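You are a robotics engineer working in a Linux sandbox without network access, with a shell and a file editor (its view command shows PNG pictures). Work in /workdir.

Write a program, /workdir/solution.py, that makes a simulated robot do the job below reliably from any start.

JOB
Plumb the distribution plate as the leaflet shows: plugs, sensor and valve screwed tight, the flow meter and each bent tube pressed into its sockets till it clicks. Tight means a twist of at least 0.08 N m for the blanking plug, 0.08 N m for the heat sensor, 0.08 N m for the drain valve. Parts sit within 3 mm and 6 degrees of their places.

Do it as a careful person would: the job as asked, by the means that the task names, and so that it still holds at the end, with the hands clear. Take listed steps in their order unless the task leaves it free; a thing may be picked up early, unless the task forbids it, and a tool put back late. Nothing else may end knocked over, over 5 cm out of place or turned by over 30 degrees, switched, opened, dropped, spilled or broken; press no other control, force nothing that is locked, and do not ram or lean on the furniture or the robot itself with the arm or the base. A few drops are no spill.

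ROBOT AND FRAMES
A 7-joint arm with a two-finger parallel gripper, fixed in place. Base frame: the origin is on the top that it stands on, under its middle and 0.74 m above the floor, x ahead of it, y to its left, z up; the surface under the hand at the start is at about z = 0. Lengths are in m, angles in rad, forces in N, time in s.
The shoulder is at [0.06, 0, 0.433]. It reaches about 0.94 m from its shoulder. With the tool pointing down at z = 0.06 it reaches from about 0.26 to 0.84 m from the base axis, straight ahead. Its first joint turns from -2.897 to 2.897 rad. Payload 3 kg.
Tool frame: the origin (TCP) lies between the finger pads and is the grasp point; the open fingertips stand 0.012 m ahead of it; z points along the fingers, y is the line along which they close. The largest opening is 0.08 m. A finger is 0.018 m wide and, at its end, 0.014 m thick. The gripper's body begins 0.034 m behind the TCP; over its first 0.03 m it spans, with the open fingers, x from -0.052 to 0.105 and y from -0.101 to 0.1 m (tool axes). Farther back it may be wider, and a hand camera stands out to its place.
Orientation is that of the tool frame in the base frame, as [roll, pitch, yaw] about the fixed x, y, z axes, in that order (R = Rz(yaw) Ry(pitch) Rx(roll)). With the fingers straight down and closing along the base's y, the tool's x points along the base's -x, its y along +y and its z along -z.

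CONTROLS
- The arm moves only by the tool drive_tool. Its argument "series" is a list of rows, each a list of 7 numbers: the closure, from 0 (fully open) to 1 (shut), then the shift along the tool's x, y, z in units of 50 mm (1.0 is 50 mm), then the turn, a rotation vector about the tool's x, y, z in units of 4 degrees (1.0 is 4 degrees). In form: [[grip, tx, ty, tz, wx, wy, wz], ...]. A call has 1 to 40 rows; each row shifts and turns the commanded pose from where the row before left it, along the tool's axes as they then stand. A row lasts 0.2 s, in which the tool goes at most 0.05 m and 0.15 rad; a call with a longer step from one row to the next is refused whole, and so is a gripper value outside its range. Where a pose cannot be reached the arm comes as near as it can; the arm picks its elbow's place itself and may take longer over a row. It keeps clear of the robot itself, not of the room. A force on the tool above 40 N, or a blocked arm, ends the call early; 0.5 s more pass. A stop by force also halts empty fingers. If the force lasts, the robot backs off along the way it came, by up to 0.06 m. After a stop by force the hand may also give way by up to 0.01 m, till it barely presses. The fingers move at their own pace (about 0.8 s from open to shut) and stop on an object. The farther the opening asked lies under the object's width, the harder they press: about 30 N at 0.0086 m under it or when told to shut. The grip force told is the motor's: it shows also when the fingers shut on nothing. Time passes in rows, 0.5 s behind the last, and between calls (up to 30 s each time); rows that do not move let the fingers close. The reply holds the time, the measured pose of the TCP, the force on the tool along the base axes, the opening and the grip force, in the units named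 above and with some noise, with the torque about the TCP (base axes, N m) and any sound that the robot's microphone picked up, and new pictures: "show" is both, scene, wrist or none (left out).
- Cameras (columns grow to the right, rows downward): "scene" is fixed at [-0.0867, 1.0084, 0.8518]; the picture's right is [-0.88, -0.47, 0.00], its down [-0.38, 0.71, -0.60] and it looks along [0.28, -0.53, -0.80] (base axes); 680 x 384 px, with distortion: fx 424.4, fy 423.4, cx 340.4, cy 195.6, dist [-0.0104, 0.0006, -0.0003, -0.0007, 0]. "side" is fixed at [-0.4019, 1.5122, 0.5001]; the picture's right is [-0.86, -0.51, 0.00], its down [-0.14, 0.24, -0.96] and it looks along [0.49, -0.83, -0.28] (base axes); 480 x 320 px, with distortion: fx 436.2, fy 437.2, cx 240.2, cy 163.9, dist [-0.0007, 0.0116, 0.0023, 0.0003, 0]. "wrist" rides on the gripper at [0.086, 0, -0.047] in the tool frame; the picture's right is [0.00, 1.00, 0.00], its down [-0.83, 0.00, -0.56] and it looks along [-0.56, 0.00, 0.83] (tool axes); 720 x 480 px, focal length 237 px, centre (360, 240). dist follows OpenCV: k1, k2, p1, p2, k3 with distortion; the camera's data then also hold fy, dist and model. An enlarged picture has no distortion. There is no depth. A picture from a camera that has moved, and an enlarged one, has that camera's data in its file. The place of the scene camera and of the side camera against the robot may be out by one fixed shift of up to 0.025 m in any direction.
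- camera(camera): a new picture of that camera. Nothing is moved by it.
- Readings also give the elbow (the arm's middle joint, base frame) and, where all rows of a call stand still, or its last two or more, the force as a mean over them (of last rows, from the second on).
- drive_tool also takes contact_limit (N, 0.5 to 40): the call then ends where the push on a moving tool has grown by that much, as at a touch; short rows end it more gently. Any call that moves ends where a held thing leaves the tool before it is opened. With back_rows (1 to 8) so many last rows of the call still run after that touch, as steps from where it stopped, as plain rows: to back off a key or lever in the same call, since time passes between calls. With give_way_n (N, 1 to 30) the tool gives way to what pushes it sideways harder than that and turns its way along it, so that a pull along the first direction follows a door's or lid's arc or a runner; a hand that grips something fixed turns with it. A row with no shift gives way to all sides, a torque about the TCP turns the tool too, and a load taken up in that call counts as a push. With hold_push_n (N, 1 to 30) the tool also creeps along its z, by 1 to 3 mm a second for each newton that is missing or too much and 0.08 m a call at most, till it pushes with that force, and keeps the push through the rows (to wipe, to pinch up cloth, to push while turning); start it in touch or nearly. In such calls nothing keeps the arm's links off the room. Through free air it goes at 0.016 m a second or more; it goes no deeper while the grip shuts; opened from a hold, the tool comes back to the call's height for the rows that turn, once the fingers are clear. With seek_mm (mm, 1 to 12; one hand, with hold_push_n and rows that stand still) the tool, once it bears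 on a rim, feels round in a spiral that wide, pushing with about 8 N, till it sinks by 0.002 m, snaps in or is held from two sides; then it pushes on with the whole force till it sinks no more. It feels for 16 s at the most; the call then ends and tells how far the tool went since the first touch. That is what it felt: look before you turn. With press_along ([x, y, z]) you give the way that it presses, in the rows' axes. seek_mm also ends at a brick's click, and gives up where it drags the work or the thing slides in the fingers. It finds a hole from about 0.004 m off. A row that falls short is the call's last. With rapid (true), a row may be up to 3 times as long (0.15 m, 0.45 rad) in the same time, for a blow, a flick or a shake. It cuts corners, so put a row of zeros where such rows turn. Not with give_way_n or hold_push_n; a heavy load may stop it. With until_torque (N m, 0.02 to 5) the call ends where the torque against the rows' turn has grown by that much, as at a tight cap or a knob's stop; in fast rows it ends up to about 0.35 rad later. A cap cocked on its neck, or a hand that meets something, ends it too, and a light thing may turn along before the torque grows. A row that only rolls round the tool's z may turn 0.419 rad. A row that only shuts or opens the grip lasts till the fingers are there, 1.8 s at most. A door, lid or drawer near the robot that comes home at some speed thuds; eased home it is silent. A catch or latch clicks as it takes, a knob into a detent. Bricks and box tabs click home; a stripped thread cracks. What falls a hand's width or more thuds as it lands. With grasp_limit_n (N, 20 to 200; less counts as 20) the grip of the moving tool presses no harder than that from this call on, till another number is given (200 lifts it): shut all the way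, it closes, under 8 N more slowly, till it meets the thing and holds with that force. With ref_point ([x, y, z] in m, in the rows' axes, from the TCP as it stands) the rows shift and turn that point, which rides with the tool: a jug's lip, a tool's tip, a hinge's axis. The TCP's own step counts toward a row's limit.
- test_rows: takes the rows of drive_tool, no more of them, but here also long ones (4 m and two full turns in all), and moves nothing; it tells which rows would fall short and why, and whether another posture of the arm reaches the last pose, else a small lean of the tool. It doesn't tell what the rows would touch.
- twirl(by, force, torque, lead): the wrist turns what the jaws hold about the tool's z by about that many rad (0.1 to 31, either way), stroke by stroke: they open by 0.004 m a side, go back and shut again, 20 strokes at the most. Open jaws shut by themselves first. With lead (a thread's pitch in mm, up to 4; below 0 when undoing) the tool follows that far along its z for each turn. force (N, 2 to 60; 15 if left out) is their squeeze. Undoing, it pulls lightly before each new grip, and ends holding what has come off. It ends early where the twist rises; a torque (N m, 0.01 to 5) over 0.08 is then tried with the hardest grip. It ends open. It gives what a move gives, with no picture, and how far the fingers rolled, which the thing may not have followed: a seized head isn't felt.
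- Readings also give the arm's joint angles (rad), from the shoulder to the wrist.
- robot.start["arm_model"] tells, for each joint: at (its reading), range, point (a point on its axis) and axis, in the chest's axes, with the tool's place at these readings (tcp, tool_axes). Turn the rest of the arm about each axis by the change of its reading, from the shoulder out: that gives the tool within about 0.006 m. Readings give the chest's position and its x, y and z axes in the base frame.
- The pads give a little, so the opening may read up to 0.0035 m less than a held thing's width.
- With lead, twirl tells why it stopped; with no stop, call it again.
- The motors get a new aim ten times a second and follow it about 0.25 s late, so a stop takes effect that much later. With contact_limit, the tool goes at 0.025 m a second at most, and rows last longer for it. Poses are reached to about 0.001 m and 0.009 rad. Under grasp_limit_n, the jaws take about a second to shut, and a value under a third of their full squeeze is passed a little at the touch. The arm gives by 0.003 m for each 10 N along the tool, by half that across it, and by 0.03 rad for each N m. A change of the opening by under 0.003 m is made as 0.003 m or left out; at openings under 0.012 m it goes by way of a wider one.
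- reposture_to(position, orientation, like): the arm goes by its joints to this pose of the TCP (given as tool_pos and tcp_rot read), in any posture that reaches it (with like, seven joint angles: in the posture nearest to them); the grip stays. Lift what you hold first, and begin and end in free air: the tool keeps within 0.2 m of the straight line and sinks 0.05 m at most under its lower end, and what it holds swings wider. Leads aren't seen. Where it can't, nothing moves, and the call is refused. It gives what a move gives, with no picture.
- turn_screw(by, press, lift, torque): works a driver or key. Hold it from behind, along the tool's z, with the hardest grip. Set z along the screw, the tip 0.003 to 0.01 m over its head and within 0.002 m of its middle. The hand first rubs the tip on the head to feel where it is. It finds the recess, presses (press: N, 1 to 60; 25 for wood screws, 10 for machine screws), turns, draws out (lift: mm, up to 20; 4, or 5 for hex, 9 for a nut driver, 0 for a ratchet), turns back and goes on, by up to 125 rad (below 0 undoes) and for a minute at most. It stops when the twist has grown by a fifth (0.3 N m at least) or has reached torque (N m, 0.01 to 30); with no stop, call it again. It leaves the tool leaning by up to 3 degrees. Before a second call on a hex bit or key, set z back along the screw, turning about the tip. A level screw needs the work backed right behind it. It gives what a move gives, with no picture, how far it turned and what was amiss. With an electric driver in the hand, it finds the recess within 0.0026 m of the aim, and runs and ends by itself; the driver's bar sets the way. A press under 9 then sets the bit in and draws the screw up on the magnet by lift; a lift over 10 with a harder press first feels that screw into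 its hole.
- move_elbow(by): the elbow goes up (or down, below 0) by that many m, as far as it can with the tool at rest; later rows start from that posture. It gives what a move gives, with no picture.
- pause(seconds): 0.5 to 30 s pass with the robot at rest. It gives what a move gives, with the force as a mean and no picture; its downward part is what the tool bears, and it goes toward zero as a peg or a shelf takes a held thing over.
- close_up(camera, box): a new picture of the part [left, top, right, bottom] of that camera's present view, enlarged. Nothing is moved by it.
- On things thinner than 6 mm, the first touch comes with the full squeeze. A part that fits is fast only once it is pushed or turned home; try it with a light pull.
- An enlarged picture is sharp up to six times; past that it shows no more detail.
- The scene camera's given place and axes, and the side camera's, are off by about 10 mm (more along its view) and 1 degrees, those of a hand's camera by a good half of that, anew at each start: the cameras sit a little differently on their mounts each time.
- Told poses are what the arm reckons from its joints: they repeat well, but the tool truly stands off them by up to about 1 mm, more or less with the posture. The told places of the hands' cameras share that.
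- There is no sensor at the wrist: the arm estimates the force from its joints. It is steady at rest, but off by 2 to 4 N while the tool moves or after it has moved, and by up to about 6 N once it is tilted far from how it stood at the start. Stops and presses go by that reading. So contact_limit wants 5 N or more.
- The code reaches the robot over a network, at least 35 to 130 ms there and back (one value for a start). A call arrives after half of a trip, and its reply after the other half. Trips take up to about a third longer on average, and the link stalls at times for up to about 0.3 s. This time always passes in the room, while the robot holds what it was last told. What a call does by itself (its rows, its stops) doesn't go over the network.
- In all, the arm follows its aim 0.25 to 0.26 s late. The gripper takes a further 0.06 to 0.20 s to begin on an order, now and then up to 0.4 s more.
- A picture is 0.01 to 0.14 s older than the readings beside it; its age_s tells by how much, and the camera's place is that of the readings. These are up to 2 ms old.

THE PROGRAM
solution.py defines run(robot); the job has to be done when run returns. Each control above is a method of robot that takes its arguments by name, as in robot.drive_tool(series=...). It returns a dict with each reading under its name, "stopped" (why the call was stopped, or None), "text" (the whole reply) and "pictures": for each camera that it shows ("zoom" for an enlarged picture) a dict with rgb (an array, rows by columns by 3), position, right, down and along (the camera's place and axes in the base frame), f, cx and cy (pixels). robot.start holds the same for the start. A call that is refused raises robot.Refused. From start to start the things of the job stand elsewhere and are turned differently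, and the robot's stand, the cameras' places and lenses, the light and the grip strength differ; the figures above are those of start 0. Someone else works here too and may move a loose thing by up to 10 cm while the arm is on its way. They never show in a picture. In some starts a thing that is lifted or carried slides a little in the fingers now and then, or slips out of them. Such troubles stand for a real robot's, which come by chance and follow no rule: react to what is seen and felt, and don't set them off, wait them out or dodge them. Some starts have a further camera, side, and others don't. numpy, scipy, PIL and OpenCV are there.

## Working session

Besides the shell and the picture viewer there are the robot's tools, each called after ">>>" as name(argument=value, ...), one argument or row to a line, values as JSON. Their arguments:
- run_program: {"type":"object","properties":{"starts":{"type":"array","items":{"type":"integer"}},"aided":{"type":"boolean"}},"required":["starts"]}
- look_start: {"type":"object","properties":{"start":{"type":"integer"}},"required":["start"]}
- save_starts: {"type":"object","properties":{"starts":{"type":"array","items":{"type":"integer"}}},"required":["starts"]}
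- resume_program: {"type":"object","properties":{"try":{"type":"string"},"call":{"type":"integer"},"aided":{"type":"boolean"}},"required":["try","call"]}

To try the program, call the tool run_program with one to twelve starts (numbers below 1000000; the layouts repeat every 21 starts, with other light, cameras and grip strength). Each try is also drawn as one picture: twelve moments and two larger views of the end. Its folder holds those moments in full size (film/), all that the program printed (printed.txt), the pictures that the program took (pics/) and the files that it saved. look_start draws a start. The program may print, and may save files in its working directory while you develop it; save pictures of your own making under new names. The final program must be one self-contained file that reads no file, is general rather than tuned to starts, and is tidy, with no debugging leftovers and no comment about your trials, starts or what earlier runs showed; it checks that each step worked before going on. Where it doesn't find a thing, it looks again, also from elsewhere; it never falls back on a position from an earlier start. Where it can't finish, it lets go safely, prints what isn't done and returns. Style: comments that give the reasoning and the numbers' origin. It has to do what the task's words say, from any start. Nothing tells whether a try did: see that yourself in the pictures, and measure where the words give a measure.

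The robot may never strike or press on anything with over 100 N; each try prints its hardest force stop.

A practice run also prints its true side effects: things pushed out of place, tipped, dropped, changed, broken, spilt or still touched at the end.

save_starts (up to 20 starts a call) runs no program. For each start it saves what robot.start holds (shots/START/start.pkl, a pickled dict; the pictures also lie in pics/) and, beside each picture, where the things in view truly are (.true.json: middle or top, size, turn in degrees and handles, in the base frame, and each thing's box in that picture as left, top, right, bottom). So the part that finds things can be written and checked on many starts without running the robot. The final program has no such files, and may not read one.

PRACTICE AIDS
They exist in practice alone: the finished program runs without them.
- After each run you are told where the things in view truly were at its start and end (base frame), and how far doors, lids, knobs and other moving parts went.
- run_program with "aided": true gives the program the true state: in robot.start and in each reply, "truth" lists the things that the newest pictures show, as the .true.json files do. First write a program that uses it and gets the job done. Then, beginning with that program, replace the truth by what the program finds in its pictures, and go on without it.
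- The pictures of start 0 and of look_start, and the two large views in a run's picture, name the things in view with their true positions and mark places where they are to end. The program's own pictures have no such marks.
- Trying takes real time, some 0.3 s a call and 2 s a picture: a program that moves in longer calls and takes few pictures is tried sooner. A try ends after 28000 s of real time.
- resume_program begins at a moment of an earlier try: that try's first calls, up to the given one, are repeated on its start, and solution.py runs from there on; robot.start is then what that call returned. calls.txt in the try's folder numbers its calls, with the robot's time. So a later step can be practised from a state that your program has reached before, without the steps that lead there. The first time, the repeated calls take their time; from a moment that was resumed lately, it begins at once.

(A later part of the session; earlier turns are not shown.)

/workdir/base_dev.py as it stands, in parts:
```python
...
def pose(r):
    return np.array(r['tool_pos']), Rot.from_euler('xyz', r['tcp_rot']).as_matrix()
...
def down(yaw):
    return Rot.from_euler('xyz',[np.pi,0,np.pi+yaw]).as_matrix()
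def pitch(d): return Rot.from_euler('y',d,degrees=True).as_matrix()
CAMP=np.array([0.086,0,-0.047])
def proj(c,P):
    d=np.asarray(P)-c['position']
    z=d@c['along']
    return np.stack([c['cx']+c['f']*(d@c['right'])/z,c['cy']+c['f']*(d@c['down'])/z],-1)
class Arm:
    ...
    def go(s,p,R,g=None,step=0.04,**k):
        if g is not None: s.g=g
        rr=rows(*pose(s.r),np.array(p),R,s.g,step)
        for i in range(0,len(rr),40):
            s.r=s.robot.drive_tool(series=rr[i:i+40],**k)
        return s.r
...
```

```bash
cd /workdir; cat > mont.py <<'E'
import cv2,numpy as np,sys
# mont.py out cols [flip] files...
out=sys.argv[1]; cols=int(sys.argv[2]); fs=sys.argv[3:]
flip=False; sc=1
while fs[0].startswith('-'):
    if fs[0]=='-f': flip=True
    else: sc=float(fs[0][2:])
    fs=fs[1:]
a=[cv2.imread(f) for f in fs]
h=max(x.shape[0] for x in a); w=max(x.shape[1] for x in a)
b=[]
for f,x in zip(fs,a):
    if flip: x=x[::-1,::-1]
    y=np.zeros((h,w,3),np.uint8); y[:x.shape[0],:x.shape[1]]=x
    y=cv2.resize(y,None,fx=sc,fy=sc,interpolation=cv2.INTER_AREA)
    cv2.putText(y,'/'.join(f.split('/')[-3:]).replace('/pics','')[:-4],(3,12),0,0.4,(255,0,255),1)
    b.append(y)
while len(b)%cols: b.append(np.zeros_like(b[0]))
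cv2.imwrite(out,np.vstack([np.hstack(b[i:i+cols]) for i in range(0,len(b),cols)]))
E
ls runs/005_start0/pics/*.png; P=runs/005_start0/pics; python3 mont.py pics/a.png 2 -f $P/003_zoom.png $P/004_zoom.png $P/005_zoom.png $P/006_zoom.png;  python3 mont.py pics/b.png 2 -f $P/007_zoom.png $P/008_zoom.png $P/009_zoom.png $P/010_zoom.png; python3 mont.py pics/c.png 2 -f $P/01[1-9]_zoom.png $P/02*_zoom.png
```

```text
runs/005_start0/pics/000_scene.png
runs/005_start0/pics/000_side.png
runs/005_start0/pics/000_wrist.png
runs/005_start0/pics/002_zoom.png
runs/005_start0/pics/003_zoom.png
runs/005_start0/pics/004_zoom.png
runs/005_start0/pics/005_zoom.png
runs/005_start0/pics/006_zoom.png
runs/005_start0/pics/007_zoom.png
runs/005_start0/pics/008_zoom.png
runs/005_start0/pics/009_zoom.png
runs/005_start0/pics/010_zoom.png
runs/005_start0/pics/013_wrist.png
runs/005_start0/pics/014_zoom.png
runs/005_start0/pics/015_zoom.png
runs/005_start0/pics/018_wrist.png
runs/005_start0/pics/019_zoom.png
runs/005_start0/pics/020_zoom.png
runs/005_start0/pics/021_zoom.png
runs/005_start0/pics/023_wrist.png
runs/005_start0/pics/024_zoom.png
runs/005_start0/pics/025_zoom.png
```

View /workdir/pics/a.png

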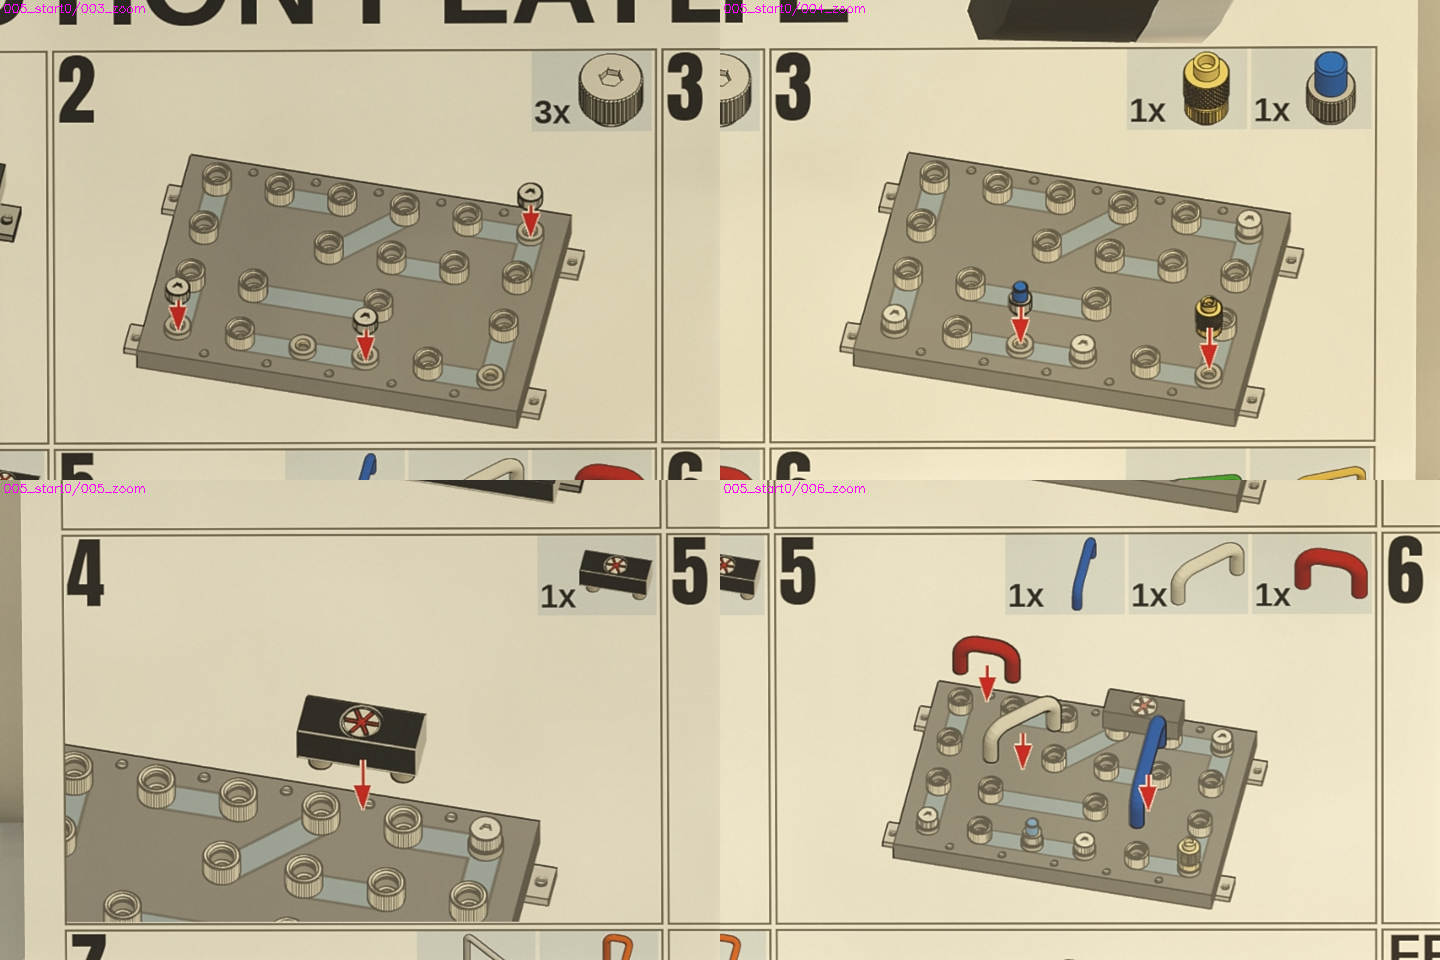

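View /workdir/pics/b.png

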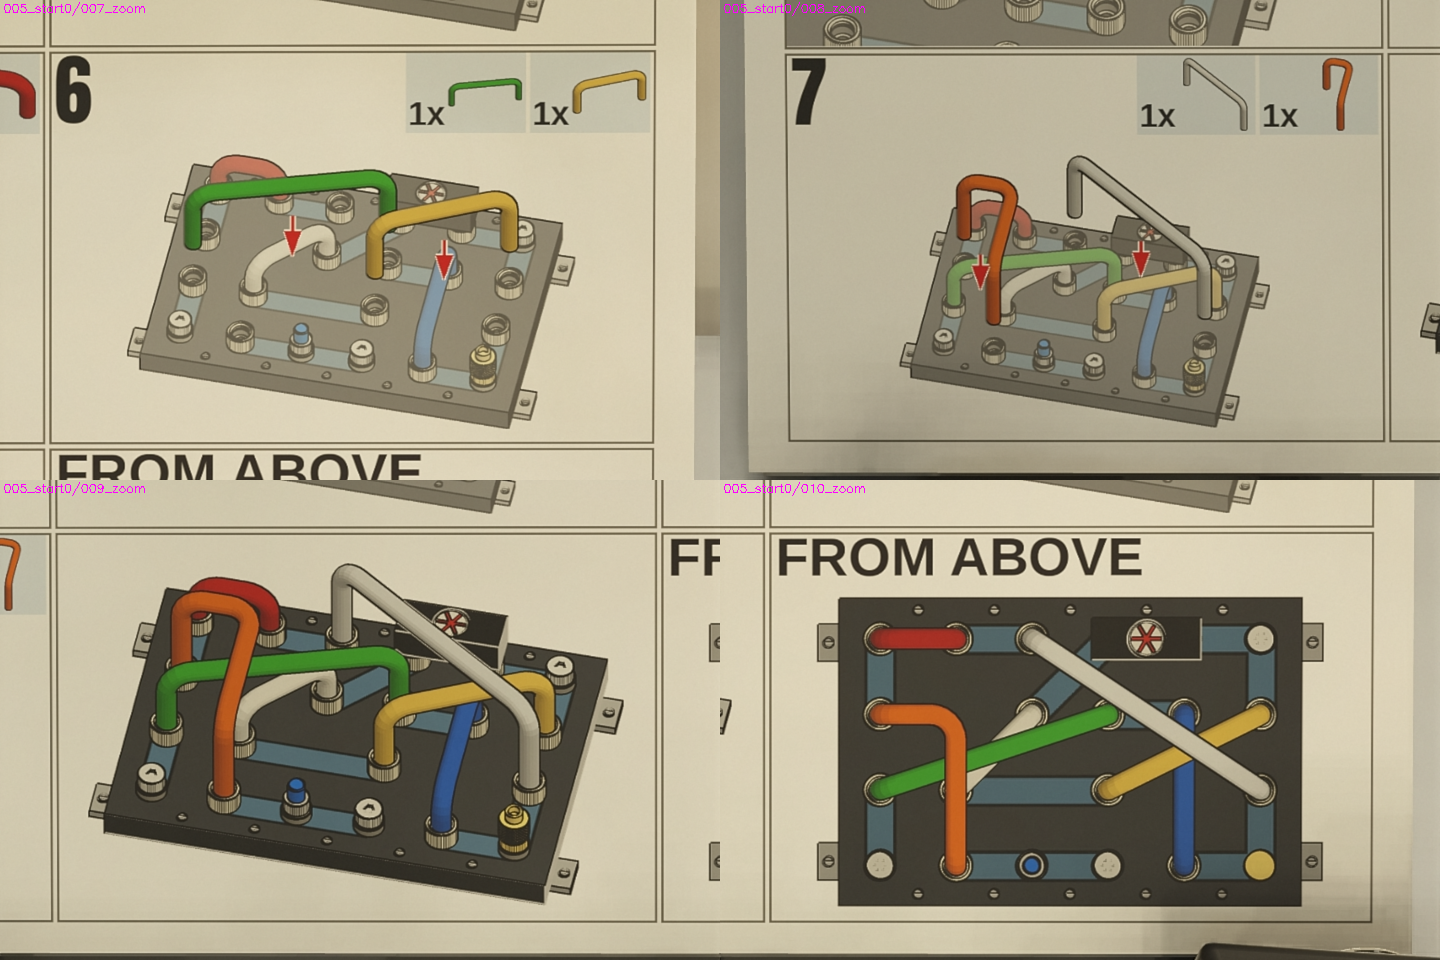

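View /workdir/pics/c.png

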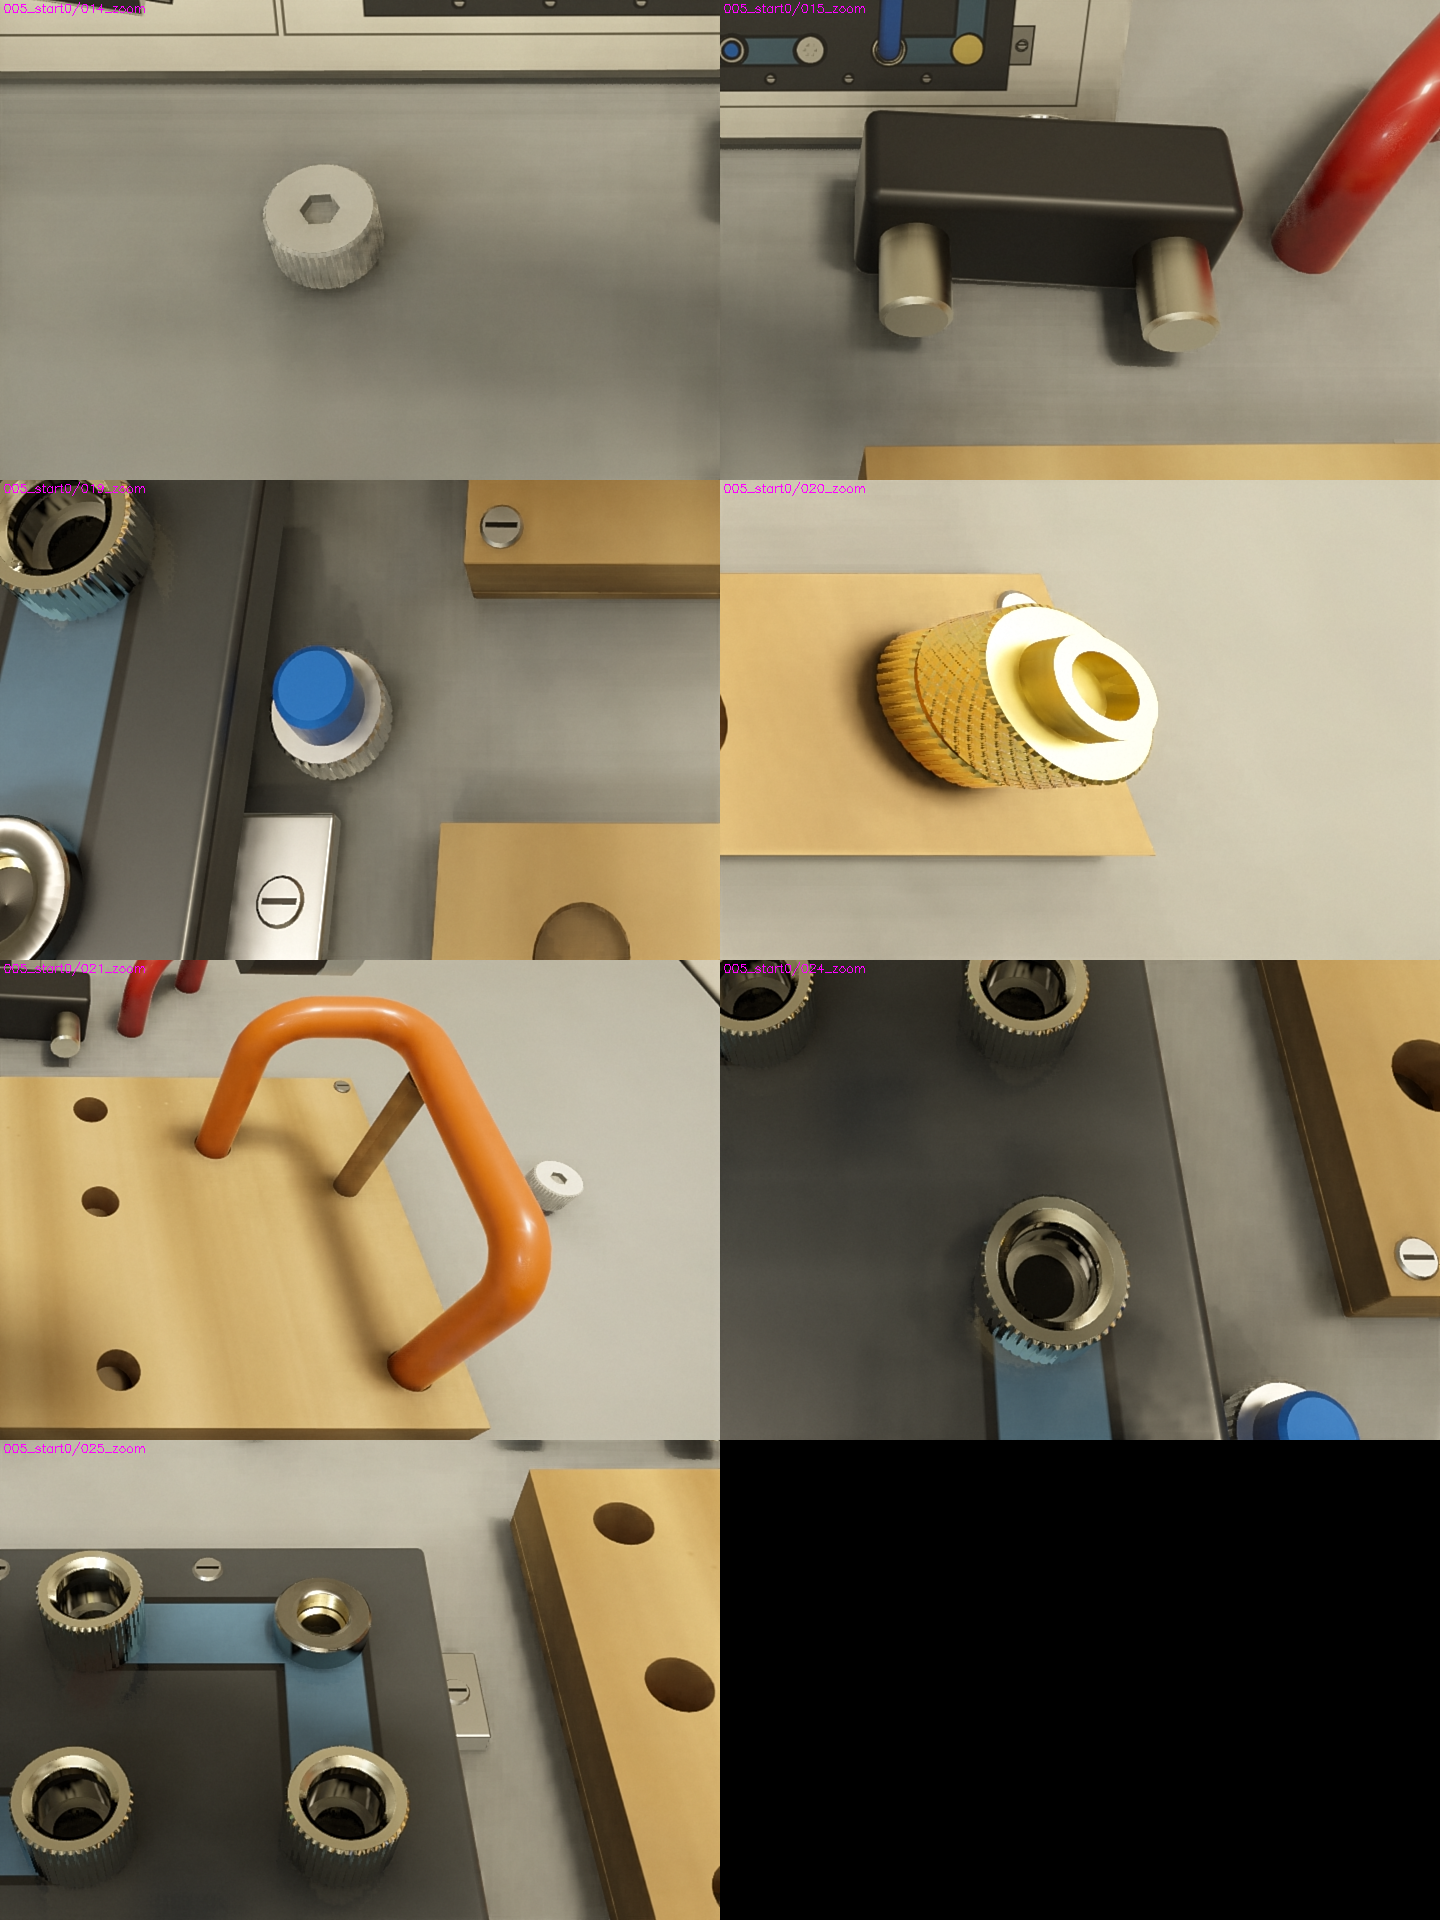

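```bash
cd /workdir; python3 mont.py pics/a.png 4 -s0.62 $(for i in $(seq 2 21); do echo shots/$i/pics/000_scene.png; done); python3 - <<'E'
import pickle
for s in range(40):
    d=pickle.load(open(f'shots/{s}/start.pkl','rb'))
    print(s,list(d['pictures']),d['pictures']['scene']['rgb'].shape, end=' | ')
E
```

```text
0 ['scene', 'wrist', 'side'] (384, 680, 3) | 1 ['scene', 'wrist', 'side'] (384, 680, 3) | 2 ['scene', 'wrist', 'side'] (384, 680, 3) | 3 ['scene', 'wrist', 'side'] (384, 680, 3) | 4 ['scene', 'wrist', 'side'] (384, 680, 3) | 5 ['scene', 'wrist', 'side'] (384, 680, 3) | 6 ['scene', 'wrist', 'side'] (384, 680, 3) | 7 ['scene', 'wrist', 'side'] (384, 680, 3) | 8 ['scene', 'wrist', 'side'] (384, 680, 3) | 9 ['scene', 'wrist', 'side'] (384, 680, 3) | 10 ['scene', 'wrist', 'side'] (384, 680, 3) | 11 ['scene', 'wrist', 'side'] (384, 680, 3) | 12 ['scene', 'wrist', 'side'] (384, 680, 3) | 13 ['scene', 'wrist', 'side'] (384, 680, 3) | 14 ['scene', 'wrist', 'side'] (384, 680, 3) | 15 ['scene', 'wrist', 'side'] (384, 680, 3) | 16 ['scene', 'wrist', 'side'] (384, 680, 3) | 17 ['scene', 'wrist', 'side'] (384, 680, 3) | 18 ['scene', 'wrist', 'side'] (384, 680, 3) | 19 ['scene', 'wrist', 'side'] (384, 680, 3) | 20 ['scene', 'wrist', 'side'] (384, 680, 3) | 21 ['scene', 'wrist', 'side'] (384, 680, 3) | 22 ['scene', 'wrist', 'side'] (384, 680, 3) | 23 ['scene', 'wrist', 'side'] (384, 680, 3) | 24 ['scene', 'wrist', 'side'] (384, 680, 3) | 25 ['scene', 'wrist', 'side'] (384, 680, 3) | 26 ['scene', 'wrist', 'side'] (384, 680, 3) | 27 ['scene', 'wrist', 'side'] (384, 680, 3) | 28 ['scene', 'wrist', 'side'] (384, 680, 3) | 29 ['scene', 'wrist', 'side'] (384, 680, 3) | 30 ['scene', 'wrist', 'side'] (384, 680, 3) | 31 ['scene', 'wrist', 'side'] (384, 680, 3) | 32 ['scene', 'wrist',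 'side'] (384, 680, 3) | 33 ['scene', 'wrist', 'side'] (384, 680, 3) | 34 ['scene', 'wrist', 'side'] (384, 680, 3) | 35 ['scene', 'wrist', 'side'] (384, 680, 3) | 36 ['scene', 'wrist', 'side'] (384, 680, 3) | 37 ['scene', 'wrist', 'side'] (384, 680, 3) | 38 ['scene', 'wrist', 'side'] (384, 680, 3) | 39 ['scene', 'wrist', 'side'] (384, 680, 3) | 
```

View /workdir/pics/a.png

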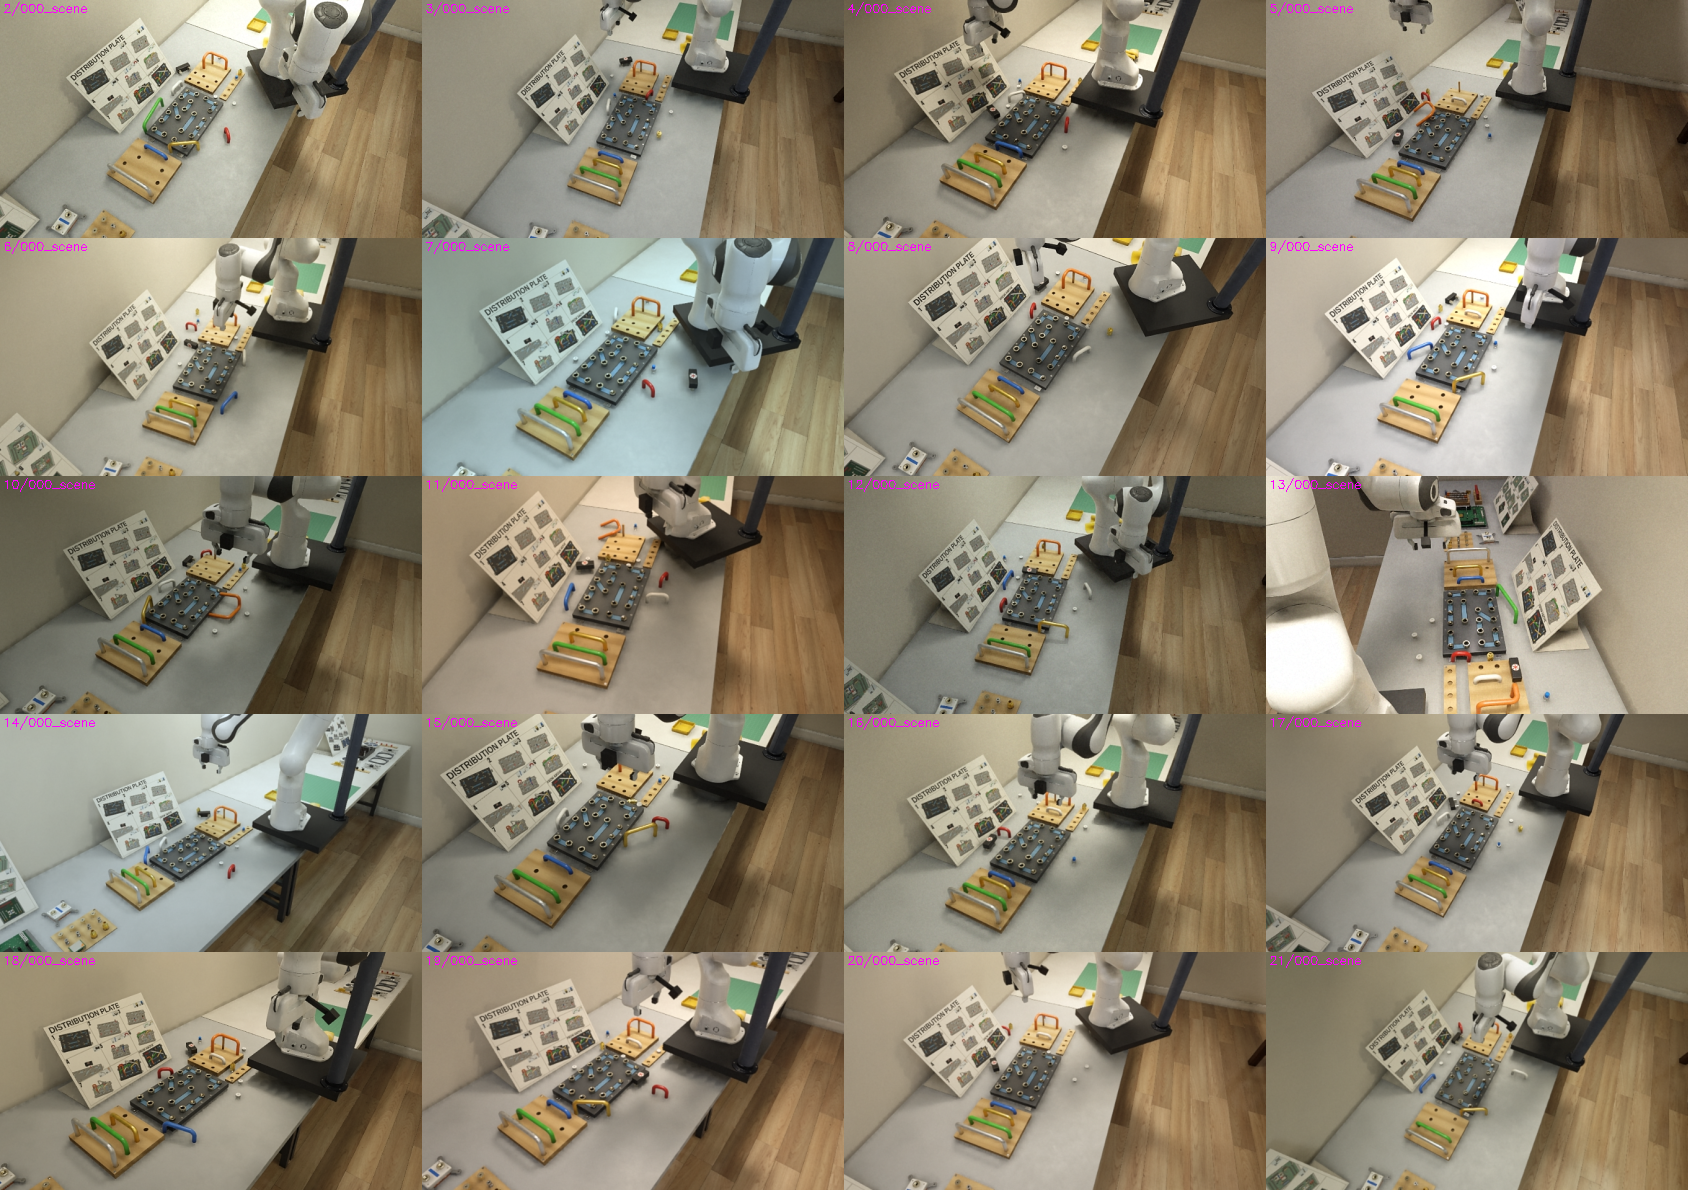

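```bash
cd /workdir; cat base_dev.py > solution.py; cat >> solution.py <<'E'
def run(robot):
    a=Arm(robot)
    c=robot.start['pictures']['side']
    P=np.array([0.05,0.62,0.42])
    d=P-c['position']; az=np.arctan2(d[1],d[0])
    print(az, d)
    out=[]
    for yaw,g in ((az+np.pi,0),(az+np.pi,1),(az+np.pi/2,1)):
        r=a.go(P,down(yaw),g)
        r=robot.drive_tool(series=[[g,0,0,0,0,0,0]]*5)
        print(r['text'])
        u,v=proj(c,P+[0,0,0.06])
        z=robot.close_up(camera='side',box=[int(u-75),int(v-50),int(u+75),int(v+50)])
        u,v=proj(c,P+[0,0,0.02])
        z=robot.close_up(camera='side',box=[int(u-40),int(v-27),int(u+40),int(v+27)])
        robot.close_up(camera='wrist',box=[180,240,540,480])
    print(robot.test_rows(series=[[0,0,0,1,0,0,0],[0,-10,0,0,0,0,0]])['text'])
E
```

```text
(no output)
```

>>> run_program(
  starts=[0],
)

```text
start 0: the program crashed; ended at 6 s after 3 calls; force stops 0; side effects: none; picture: runs/006_start0/film.png
truly, at the start (base frame, m): blanking plug middle [0.449, 0.419, 0.008], turned -161.0 degrees; blanking plug middle [0.448, 0.339, 0.008], turned -145.0 degrees; blanking plug middle [0.352, 0.007, 0.008], turned 16.0 degrees; heat sensor middle [0.224, 0.291, 0.014], turned 17.0 degrees; drain valve middle [0.19, 0.09, 0.024], turned 90.0 degrees; flow meter middle [0.453, 0.231, 0.014], turned 86.0 degrees; red bent tube middle [0.478, 0.153, 0.025], turned -45.0 degrees; white bent tube middle [0.054, 0.312, 0.026], turned 137.0 degrees; blue bent tube middle [0.444, 0.556, 0.025], turned -9.0 degrees; gold bent tube middle [0.169, 0.599, 0.037], turned 1.0 degrees; green bent tube middle [0.28, 0.757, 0.04], turned -18.0 degrees; orange bent tube middle [0.316, 0.124, 0.051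], turned -90.0 degrees; silver bent tube middle [0.281, 0.804, 0.052], turned 34.0 degrees; leaflet middle [0.583, 0.418, 0.133], turned -90.0 degrees
truly, at the end (base frame, m): blanking plug middle [0.449, 0.419, 0.008], turned -161.0 degrees; blanking plug middle [0.448, 0.339, 0.008], turned -145.0 degrees; heat sensor middle [0.224, 0.291, 0.014], turned 17.0 degrees; drain valve middle [0.19, 0.09, 0.024], turned 90.0 degrees; flow meter middle [0.453, 0.231, 0.014], turned 86.0 degrees; red bent tube middle [0.478, 0.153, 0.025], turned -45.0 degrees; white bent tube middle [0.054, 0.312, 0.026], turned 137.0 degrees; blue bent tube middle [0.444, 0.556, 0.025], turned -9.0 degrees; gold bent tube middle [0.169, 0.599, 0.037], turned 1.0 degrees; green bent tube middle [0.28, 0.757, 0.04], turned -18.0 degrees; orange bent tube middle [0.316, 0.124, 0.051], turned -90.0 degrees; silver bent tube middle [0.281, 0.804, 0.052], turned 34.0 degrees
-1.1019616248443351 [ 0.4519 -0.8922 -0.0801]
t: 5.7
tool_pos: [0.0505, 0.6195, 0.42]
tcp_rot: [3.142, 0.0, -1.102]
ft_force: [-1.3, 0.5, -1.6]
mean force: [-1.19, 0.52, -1.6]
ft_torque: [-0.04, -0.03, -0.15]
grip_width: 0.0801
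gripper_force: 0.0
joint angles: [1.218, 0.241, 0.401, 1.805, -0.105, 1.117, -0.386]
elbow: [0.0811, 0.1509, 0.7221]
joints allow a turn about the tool's z of: [2.443, -3.316]
chest position: [0.0001, -0.0001, 0.4331]
chest axes: [[1.0, 0.0, 0.0], [0.0, 1.0, 0.0], [0.0, 0.0, 1.0]]
Traceback (most recent call last):
  File "solution.py", line 49, in run
    z=robot.close_up(camera='side',box=[int(u-75),int(v-50),int(u+75),int(v+50)])
Refused: -2 is not a number from 0 to 320
```

```bash
cd /workdir; sed -i 's/P=np.array(\[0.05,0.62,0.42\])/P=np.array([0.05,0.62,0.36])/; s/print(r\[.text.\])/print(r["tool_pos"],r["tcp_rot"],r["grip_width"])/' solution.py
```

```text
(no output)
```

>>> run_program(
  starts=[0],
  aided=true,
)

```text
start 0: the program ran to its end; ended at 14 s after 16 calls; force stops 0; side effects: none; picture: runs/007_start0/film.png
truly, at the start (base frame, m): blanking plug middle [0.449, 0.419, 0.008], turned -161.0 degrees; blanking plug middle [0.448, 0.339, 0.008], turned -145.0 degrees; blanking plug middle [0.352, 0.007, 0.008], turned 16.0 degrees; heat sensor middle [0.224, 0.291, 0.014], turned 17.0 degrees; drain valve middle [0.19, 0.09, 0.024], turned 90.0 degrees; flow meter middle [0.453, 0.231, 0.014], turned 86.0 degrees; red bent tube middle [0.478, 0.153, 0.025], turned -45.0 degrees; white bent tube middle [0.054, 0.312, 0.026], turned 137.0 degrees; blue bent tube middle [0.444, 0.556, 0.025], turned -9.0 degrees; gold bent tube middle [0.169, 0.599, 0.037], turned 1.0 degrees; green bent tube middle [0.28, 0.757, 0.04], turned -18.0 degrees; orange bent tube middle [0.316, 0.124, 0.051], turned -90.0 degrees; silver bent tube middle [0.281, 0.804, 0.052], turned 34.0 degrees; leaflet middle [0.583, 0.418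, 0.133], turned -90.0 degrees
truly, at the end (base frame, m): blanking plug middle [0.449, 0.419, 0.008], turned -161.0 degrees; blanking plug middle [0.448, 0.339, 0.008], turned -145.0 degrees; heat sensor middle [0.224, 0.291, 0.014], turned 17.0 degrees; drain valve middle [0.19, 0.09, 0.024], turned 90.0 degrees; flow meter middle [0.453, 0.231, 0.014], turned 86.0 degrees; red bent tube middle [0.478, 0.153, 0.025], turned -45.0 degrees; white bent tube middle [0.054, 0.312, 0.026], turned 137.0 degrees; blue bent tube middle [0.444, 0.556, 0.025], turned -9.0 degrees; gold bent tube middle [0.169, 0.599, 0.037], turned 1.0 degrees; green bent tube middle [0.28, 0.757, 0.04], turned -18.0 degrees; orange bent tube middle [0.316, 0.124, 0.051], turned -90.0 degrees; silver bent tube middle [0.281, 0.804, 0.052], turned 34.0 degrees
-1.1019616248443351 [ 0.4519 -0.8922 -0.1401]
[0.0507, 0.6198, 0.3605] [3.142, 0.002, -1.105] 0.0801
[0.0507, 0.6198, 0.3604] [3.142, 0.002, -1.105] 0.0
[0.0498, 0.6197, 0.3601] [-3.14, 0.003, -2.672] 0.0
would fall short: row 2 (row 2: the arm is stretched; short by 0.194 m and 0.0 rad; no clear posture reaches the last pose from here)
```

```bash
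cd /workdir; python3 mont.py pics/a.png 3 runs/007_start0/pics/*zoom.png; cat runs/007_start0/pics/003_zoom.json
```

```text
cat: runs/007_start0/pics/003_zoom.json: No such file or directory
```

View /workdir/pics/a.png

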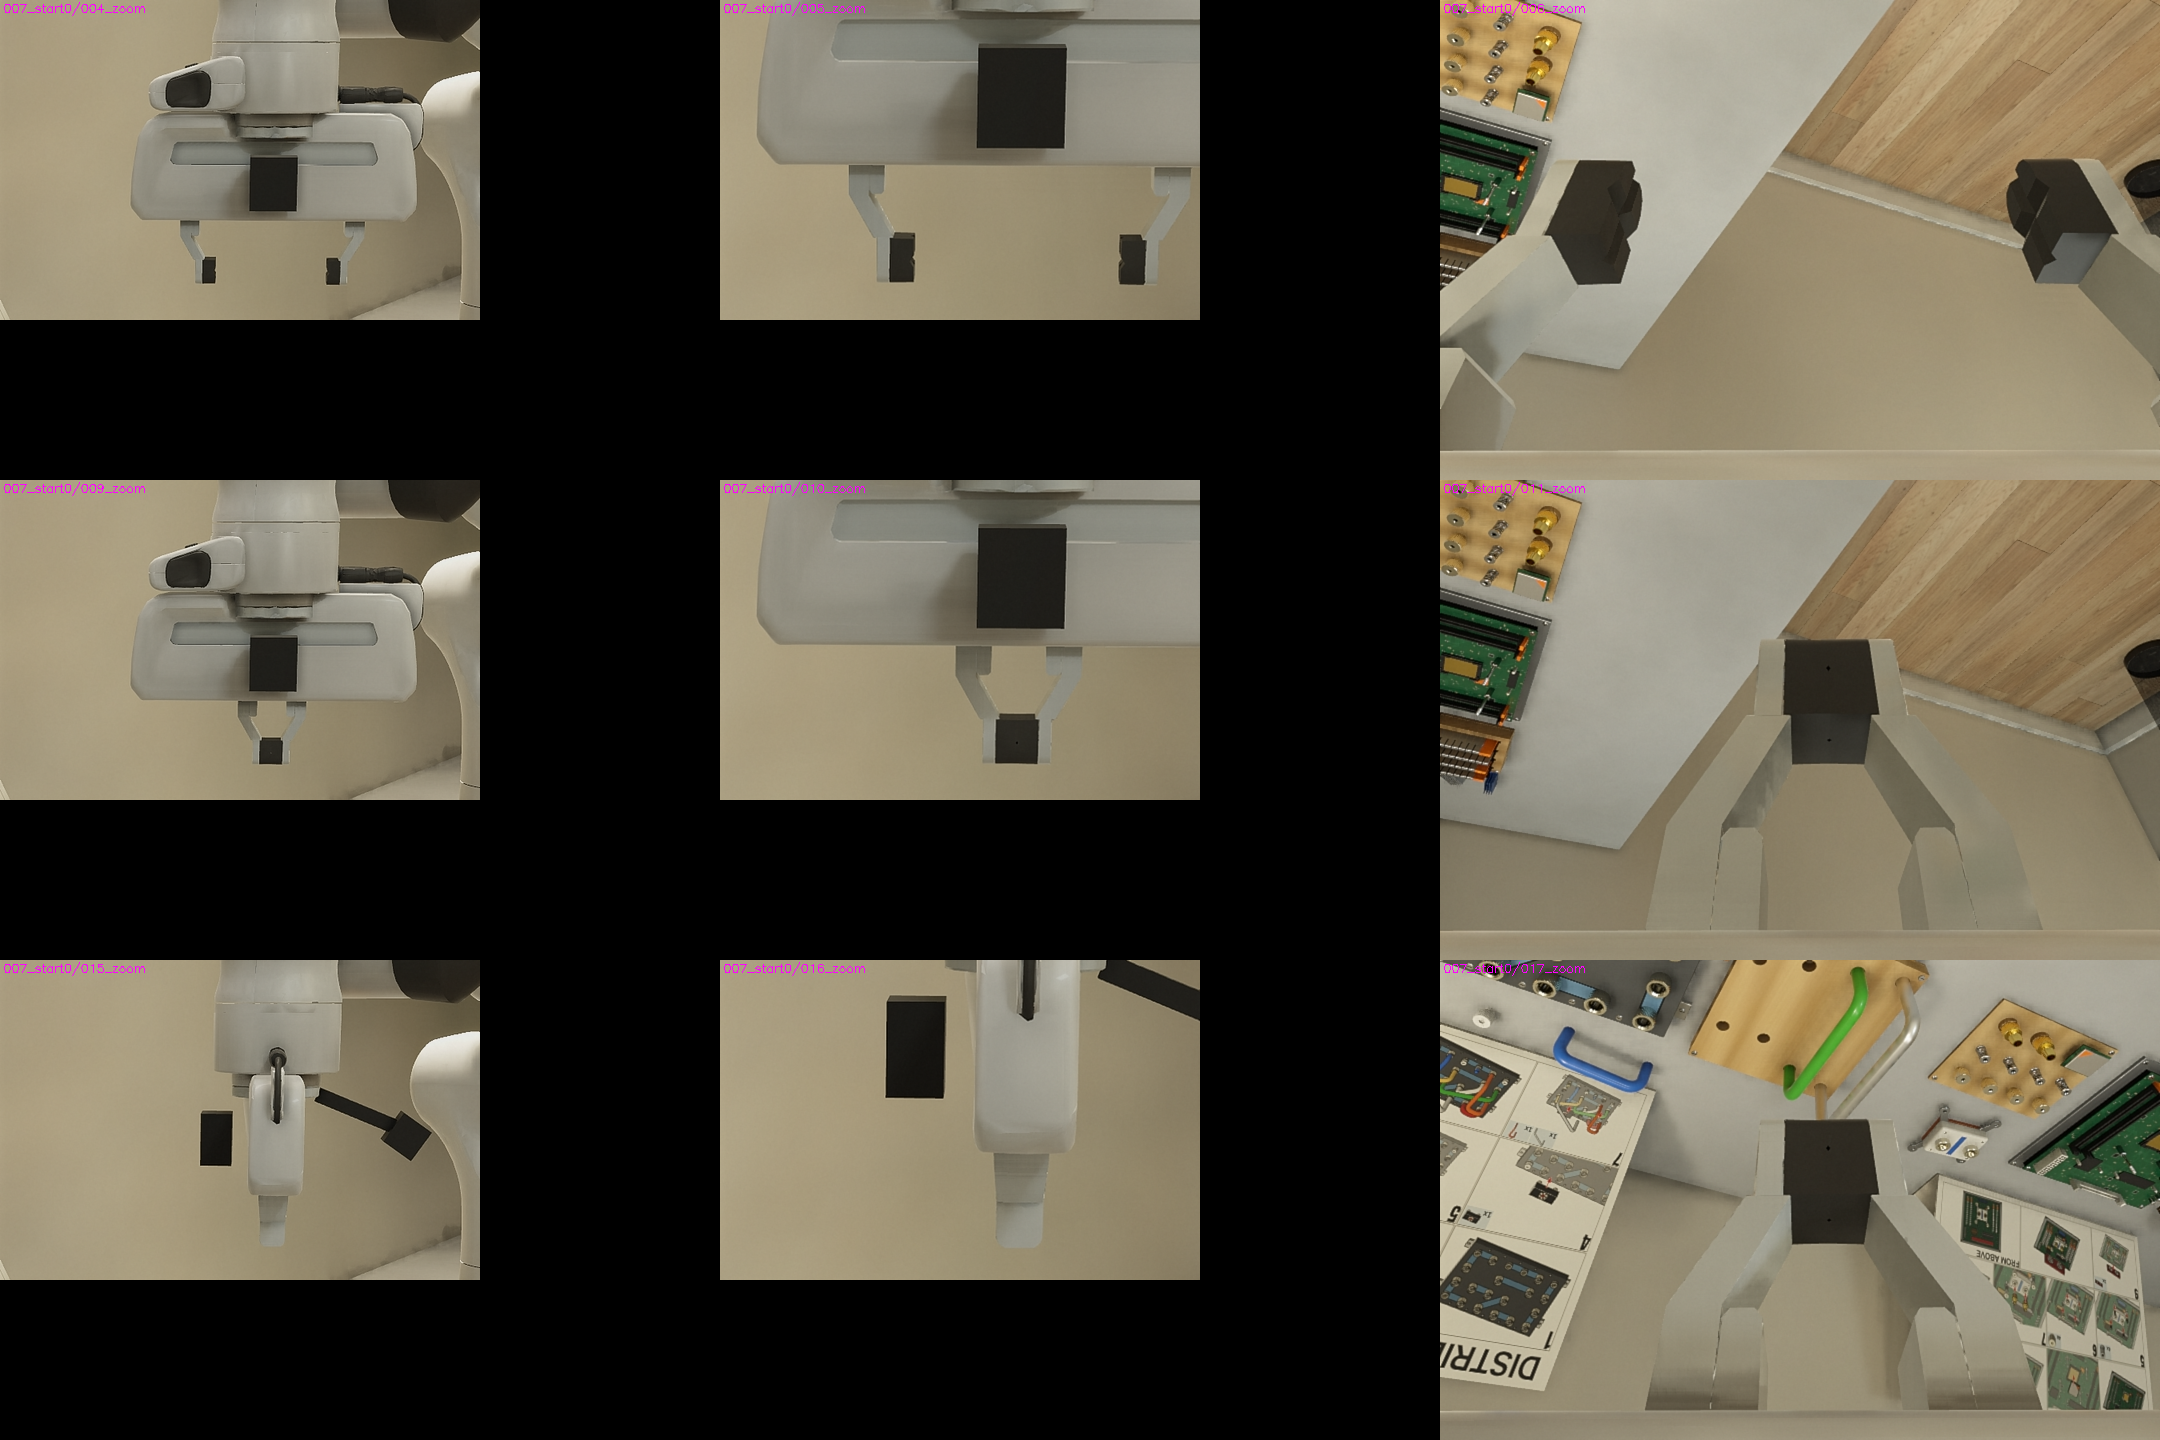

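```bash
cd /workdir; cat base_dev.py > solution.py; cat >> solution.py <<'E'
def run(robot):
    a=Arm(robot)
    def err(p,R):
        q,S=pose(a.r); return np.round((q-p)*1e3,1),np.round(Rot.from_matrix(S@R.T).as_rotvec()*1e3,1)
    p=np.array([0.3,0.45,0.12]);R=down(0.3)
    for i in range(4):
        a.go(p,R); print('go',*err(p,R),a.r['ft_force'],a.r['t'])
    a.r=robot.pause(seconds=1); print('pause',*err(p,R),a.r['ft_force'])
    for i in range(2):
        a.r=robot.drive_tool(series=[[0]*7]*2); print('zero',*err(p,R),a.r['ft_force'])
    for i in range(8):
        a.r=robot.drive_tool(series=[[0,0.004*(1 if i<4 else -1),0,0,0,0,0]]); print('0.2mm',*err(p,R),a.r['ft_force'])
    for i in range(4):
        a.r=robot.drive_tool(series=[[0,0,0,0,0.03*(1 if i<2 else -1),0,0]]); print('2mrad',*err(p,R),a.r['ft_force'])
    print(a.r.keys())
    out=[]
    def shot(c,yaw,pt,h,zoom=2,roll=0):
        R=down(yaw)@pitch(pt)@Rot.from_euler('x',roll,degrees=True).as_matrix()
        al=R@np.array([-0.56,0,0.83])
        cam=np.array(c)-al*h
        a.go(cam-R@CAMP,R)
        a.r=robot.pause(seconds=0.5)
        w=360/zoom;hh=240/zoom
        z=robot.close_up(camera='wrist',box=[int(360-w),int(240-hh),int(360+w),int(240+hh)])
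        out.append((z['pictures']['zoom'],{k:v for k,v in a.r.items() if k!='pictures'}))
    c=[0.3,0.45,0.02]
    shot(c,0,34,0.27); shot(c,0,0,0.27); shot(c,0.8,0,0.27); shot(c,1.57,0,0.3); shot(c,1.57,20,0.3); shot(c,2.3,0,0.3)
    shot(c,0.8,20,0.3);shot(c,0,20,0.3);shot(c,-0.8,0,0.3);shot(c,-1.5,0,0.3);shot(c,-1.5,25,0.3)
    shot([0.28,0.72,0.02],0.5,20,0.3);shot([0.28,0.72,0.02],1.57,0,0.3)
    shot([0.28,0.2,0.02],0,20,0.3);shot([0.28,0.2,0.02],-1.0,0,0.3)
    shot([0.15,0.1,0.05],-1.0,34,0.4,1.5)
    shot([0.15,0.1,0.05],-2.0,10,0.4,1.5)
    shot([0.55,0.42,0.1],0.,-10,0.4,1.5)
    shot([0.55,0.42,0.1],0.7,-10,0.45,1.5)
    pickle.dump(out,open('cal0.pkl','wb'))
E
```

```text
(no output)
```

>>> run_program(
  starts=[0],
  aided=true,
)

```text
start 0: the program ran to its end; ended at 77 s after 76 calls; force stops 0; side effects: none; picture: runs/008_start0/film.png
truly, at the start (base frame, m): blanking plug middle [0.449, 0.419, 0.008], turned -161.0 degrees; blanking plug middle [0.448, 0.339, 0.008], turned -145.0 degrees; blanking plug middle [0.352, 0.007, 0.008], turned 16.0 degrees; heat sensor middle [0.224, 0.291, 0.014], turned 17.0 degrees; drain valve middle [0.19, 0.09, 0.024], turned 90.0 degrees; flow meter middle [0.453, 0.231, 0.014], turned 86.0 degrees; red bent tube middle [0.478, 0.153, 0.025], turned -45.0 degrees; white bent tube middle [0.054, 0.312, 0.026], turned 137.0 degrees; blue bent tube middle [0.444, 0.556, 0.025], turned -9.0 degrees; gold bent tube middle [0.169, 0.599, 0.037], turned 1.0 degrees; green bent tube middle [0.28, 0.757, 0.04], turned -18.0 degrees; orange bent tube middle [0.316, 0.124, 0.051], turned -90.0 degrees; silver bent tube middle [0.281, 0.804, 0.052], turned 34.0 degrees; leaflet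 middle [0.583, 0.418, 0.133], turned -90.0 degrees
truly, at the end (base frame, m): blanking plug middle [0.449, 0.419, 0.008], turned -161.0 degrees; blanking plug middle [0.448, 0.339, 0.008], turned -145.0 degrees; heat sensor middle [0.224, 0.291, 0.014], turned 17.0 degrees; drain valve middle [0.19, 0.09, 0.024], turned 90.0 degrees; flow meter middle [0.453, 0.231, 0.014], turned 86.0 degrees; red bent tube middle [0.478, 0.153, 0.025], turned -45.0 degrees; white bent tube middle [0.054, 0.312, 0.026], turned 137.0 degrees; blue bent tube middle [0.444, 0.556, 0.025], turned -9.0 degrees; gold bent tube middle [0.169, 0.599, 0.037], turned 1.0 degrees; green bent tube middle [0.28, 0.757, 0.04], turned -18.0 degrees; orange bent tube middle [0.316, 0.124, 0.051], turned -90.0 degrees; silver bent tube middle [0.281, 0.804, 0.052], turned 34.0 degrees; leaflet middle [0.583, 0.418, 0.133], turned -90.0 degrees
go [0.6 0.7 0. ] [-0.   2.1  0.6] [-1.5, -2.1, -2.5] 1.6
go [-0.3  0.  -0.4] [ 0.9  2.4 -1.4] [-2.5, -1.8, -1.8] 2.3
go [ 0.4 -1.   0.9] [-1.4 -7.7  0.6] [-0.9, 0.0, -1.7] 3.1
go [-0.8  0.6 -0.9] [ 3.9  6.4 -1.4] [-3.0, 0.1, -1.9] 3.8
pause [-0.4  0.5 -0.9] [ 3.9  6.4 -1.4] [-2.7, 0.5, -2.3]
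zero [-0.4  0.5 -0.9] [ 3.9  6.4 -1.4] [-2.7, 0.5, -2.4]
zero [-0.4  0.5 -0.9] [ 3.9  6.4 -1.4] [-2.7, 0.6, -2.4]
0.2mm [-0.4  0.5 -0.9] [ 3.9  6.4 -1.4] [-2.7, 0.6, -2.4]
0.2mm [-0.4  0.5 -0.9] [ 3.9  6.4 -1.4] [-2.8, 0.6, -2.5]
0.2mm [-1.3  0.2 -0.8] [ 3.9  6.4 -1.4] [-2.2, 1.0, -2.7]
0.2mm [-1.3  0.2 -0.8] [ 3.9  6.4 -1.4] [-2.2, 0.8, -2.7]
0.2mm [-1.3  0.2 -0.8] [ 3.9  6.4 -1.4] [-2.2, 0.9, -2.7]
0.2mm [-1.3  0.2 -0.8] [ 3.9  6.4 -1.4] [-2.1, 1.0, -2.7]
0.2mm [-0.2  0.6 -0.9] [ 2.   5.8 -1.4] [-2.7, 2.2, -2.3]
0.2mm [-0.2  0.6 -0.9] [ 3.9  6.4 -1.4] [-2.8, 2.2, -2.2]
2mrad [-0.2  0.6 -0.8] [ 3.9  6.4 -1.4] [-2.8, 2.2, -2.2]
2mrad [-0.2  0.6 -0.9] [-6.5  2.2 -1.4] [-1.5, 0.0, -2.3]
2mrad [-0.3  0.7 -0.9] [-4.6  2.8 -1.4] [-1.5, 0.1, -2.3]
2mrad [-0.2  0.7 -0.9] [-4.6  2.8 -1.4] [-1.4, 0.1, -2.3]
dict_keys(['stopped', 'text', 't', 'tool_pos', 'tcp_rot', 'ft_force', 'ft_torque', 'grip_width', 'gripper_force', 'joint angles', 'elbow', "joints allow a turn about the tool's z of", 'chest position', 'chest axes', 'truth', 'pictures'])
```

```bash
cd /workdir; ls runs/008_start0 | head; python3 mont.py pics/a.png 4 -s0.6 runs/008_start0/pics/*zoom.png
```

```text
cal0.pkl
calls.txt
film
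film.png
pics
printed.txt
solution.py
```

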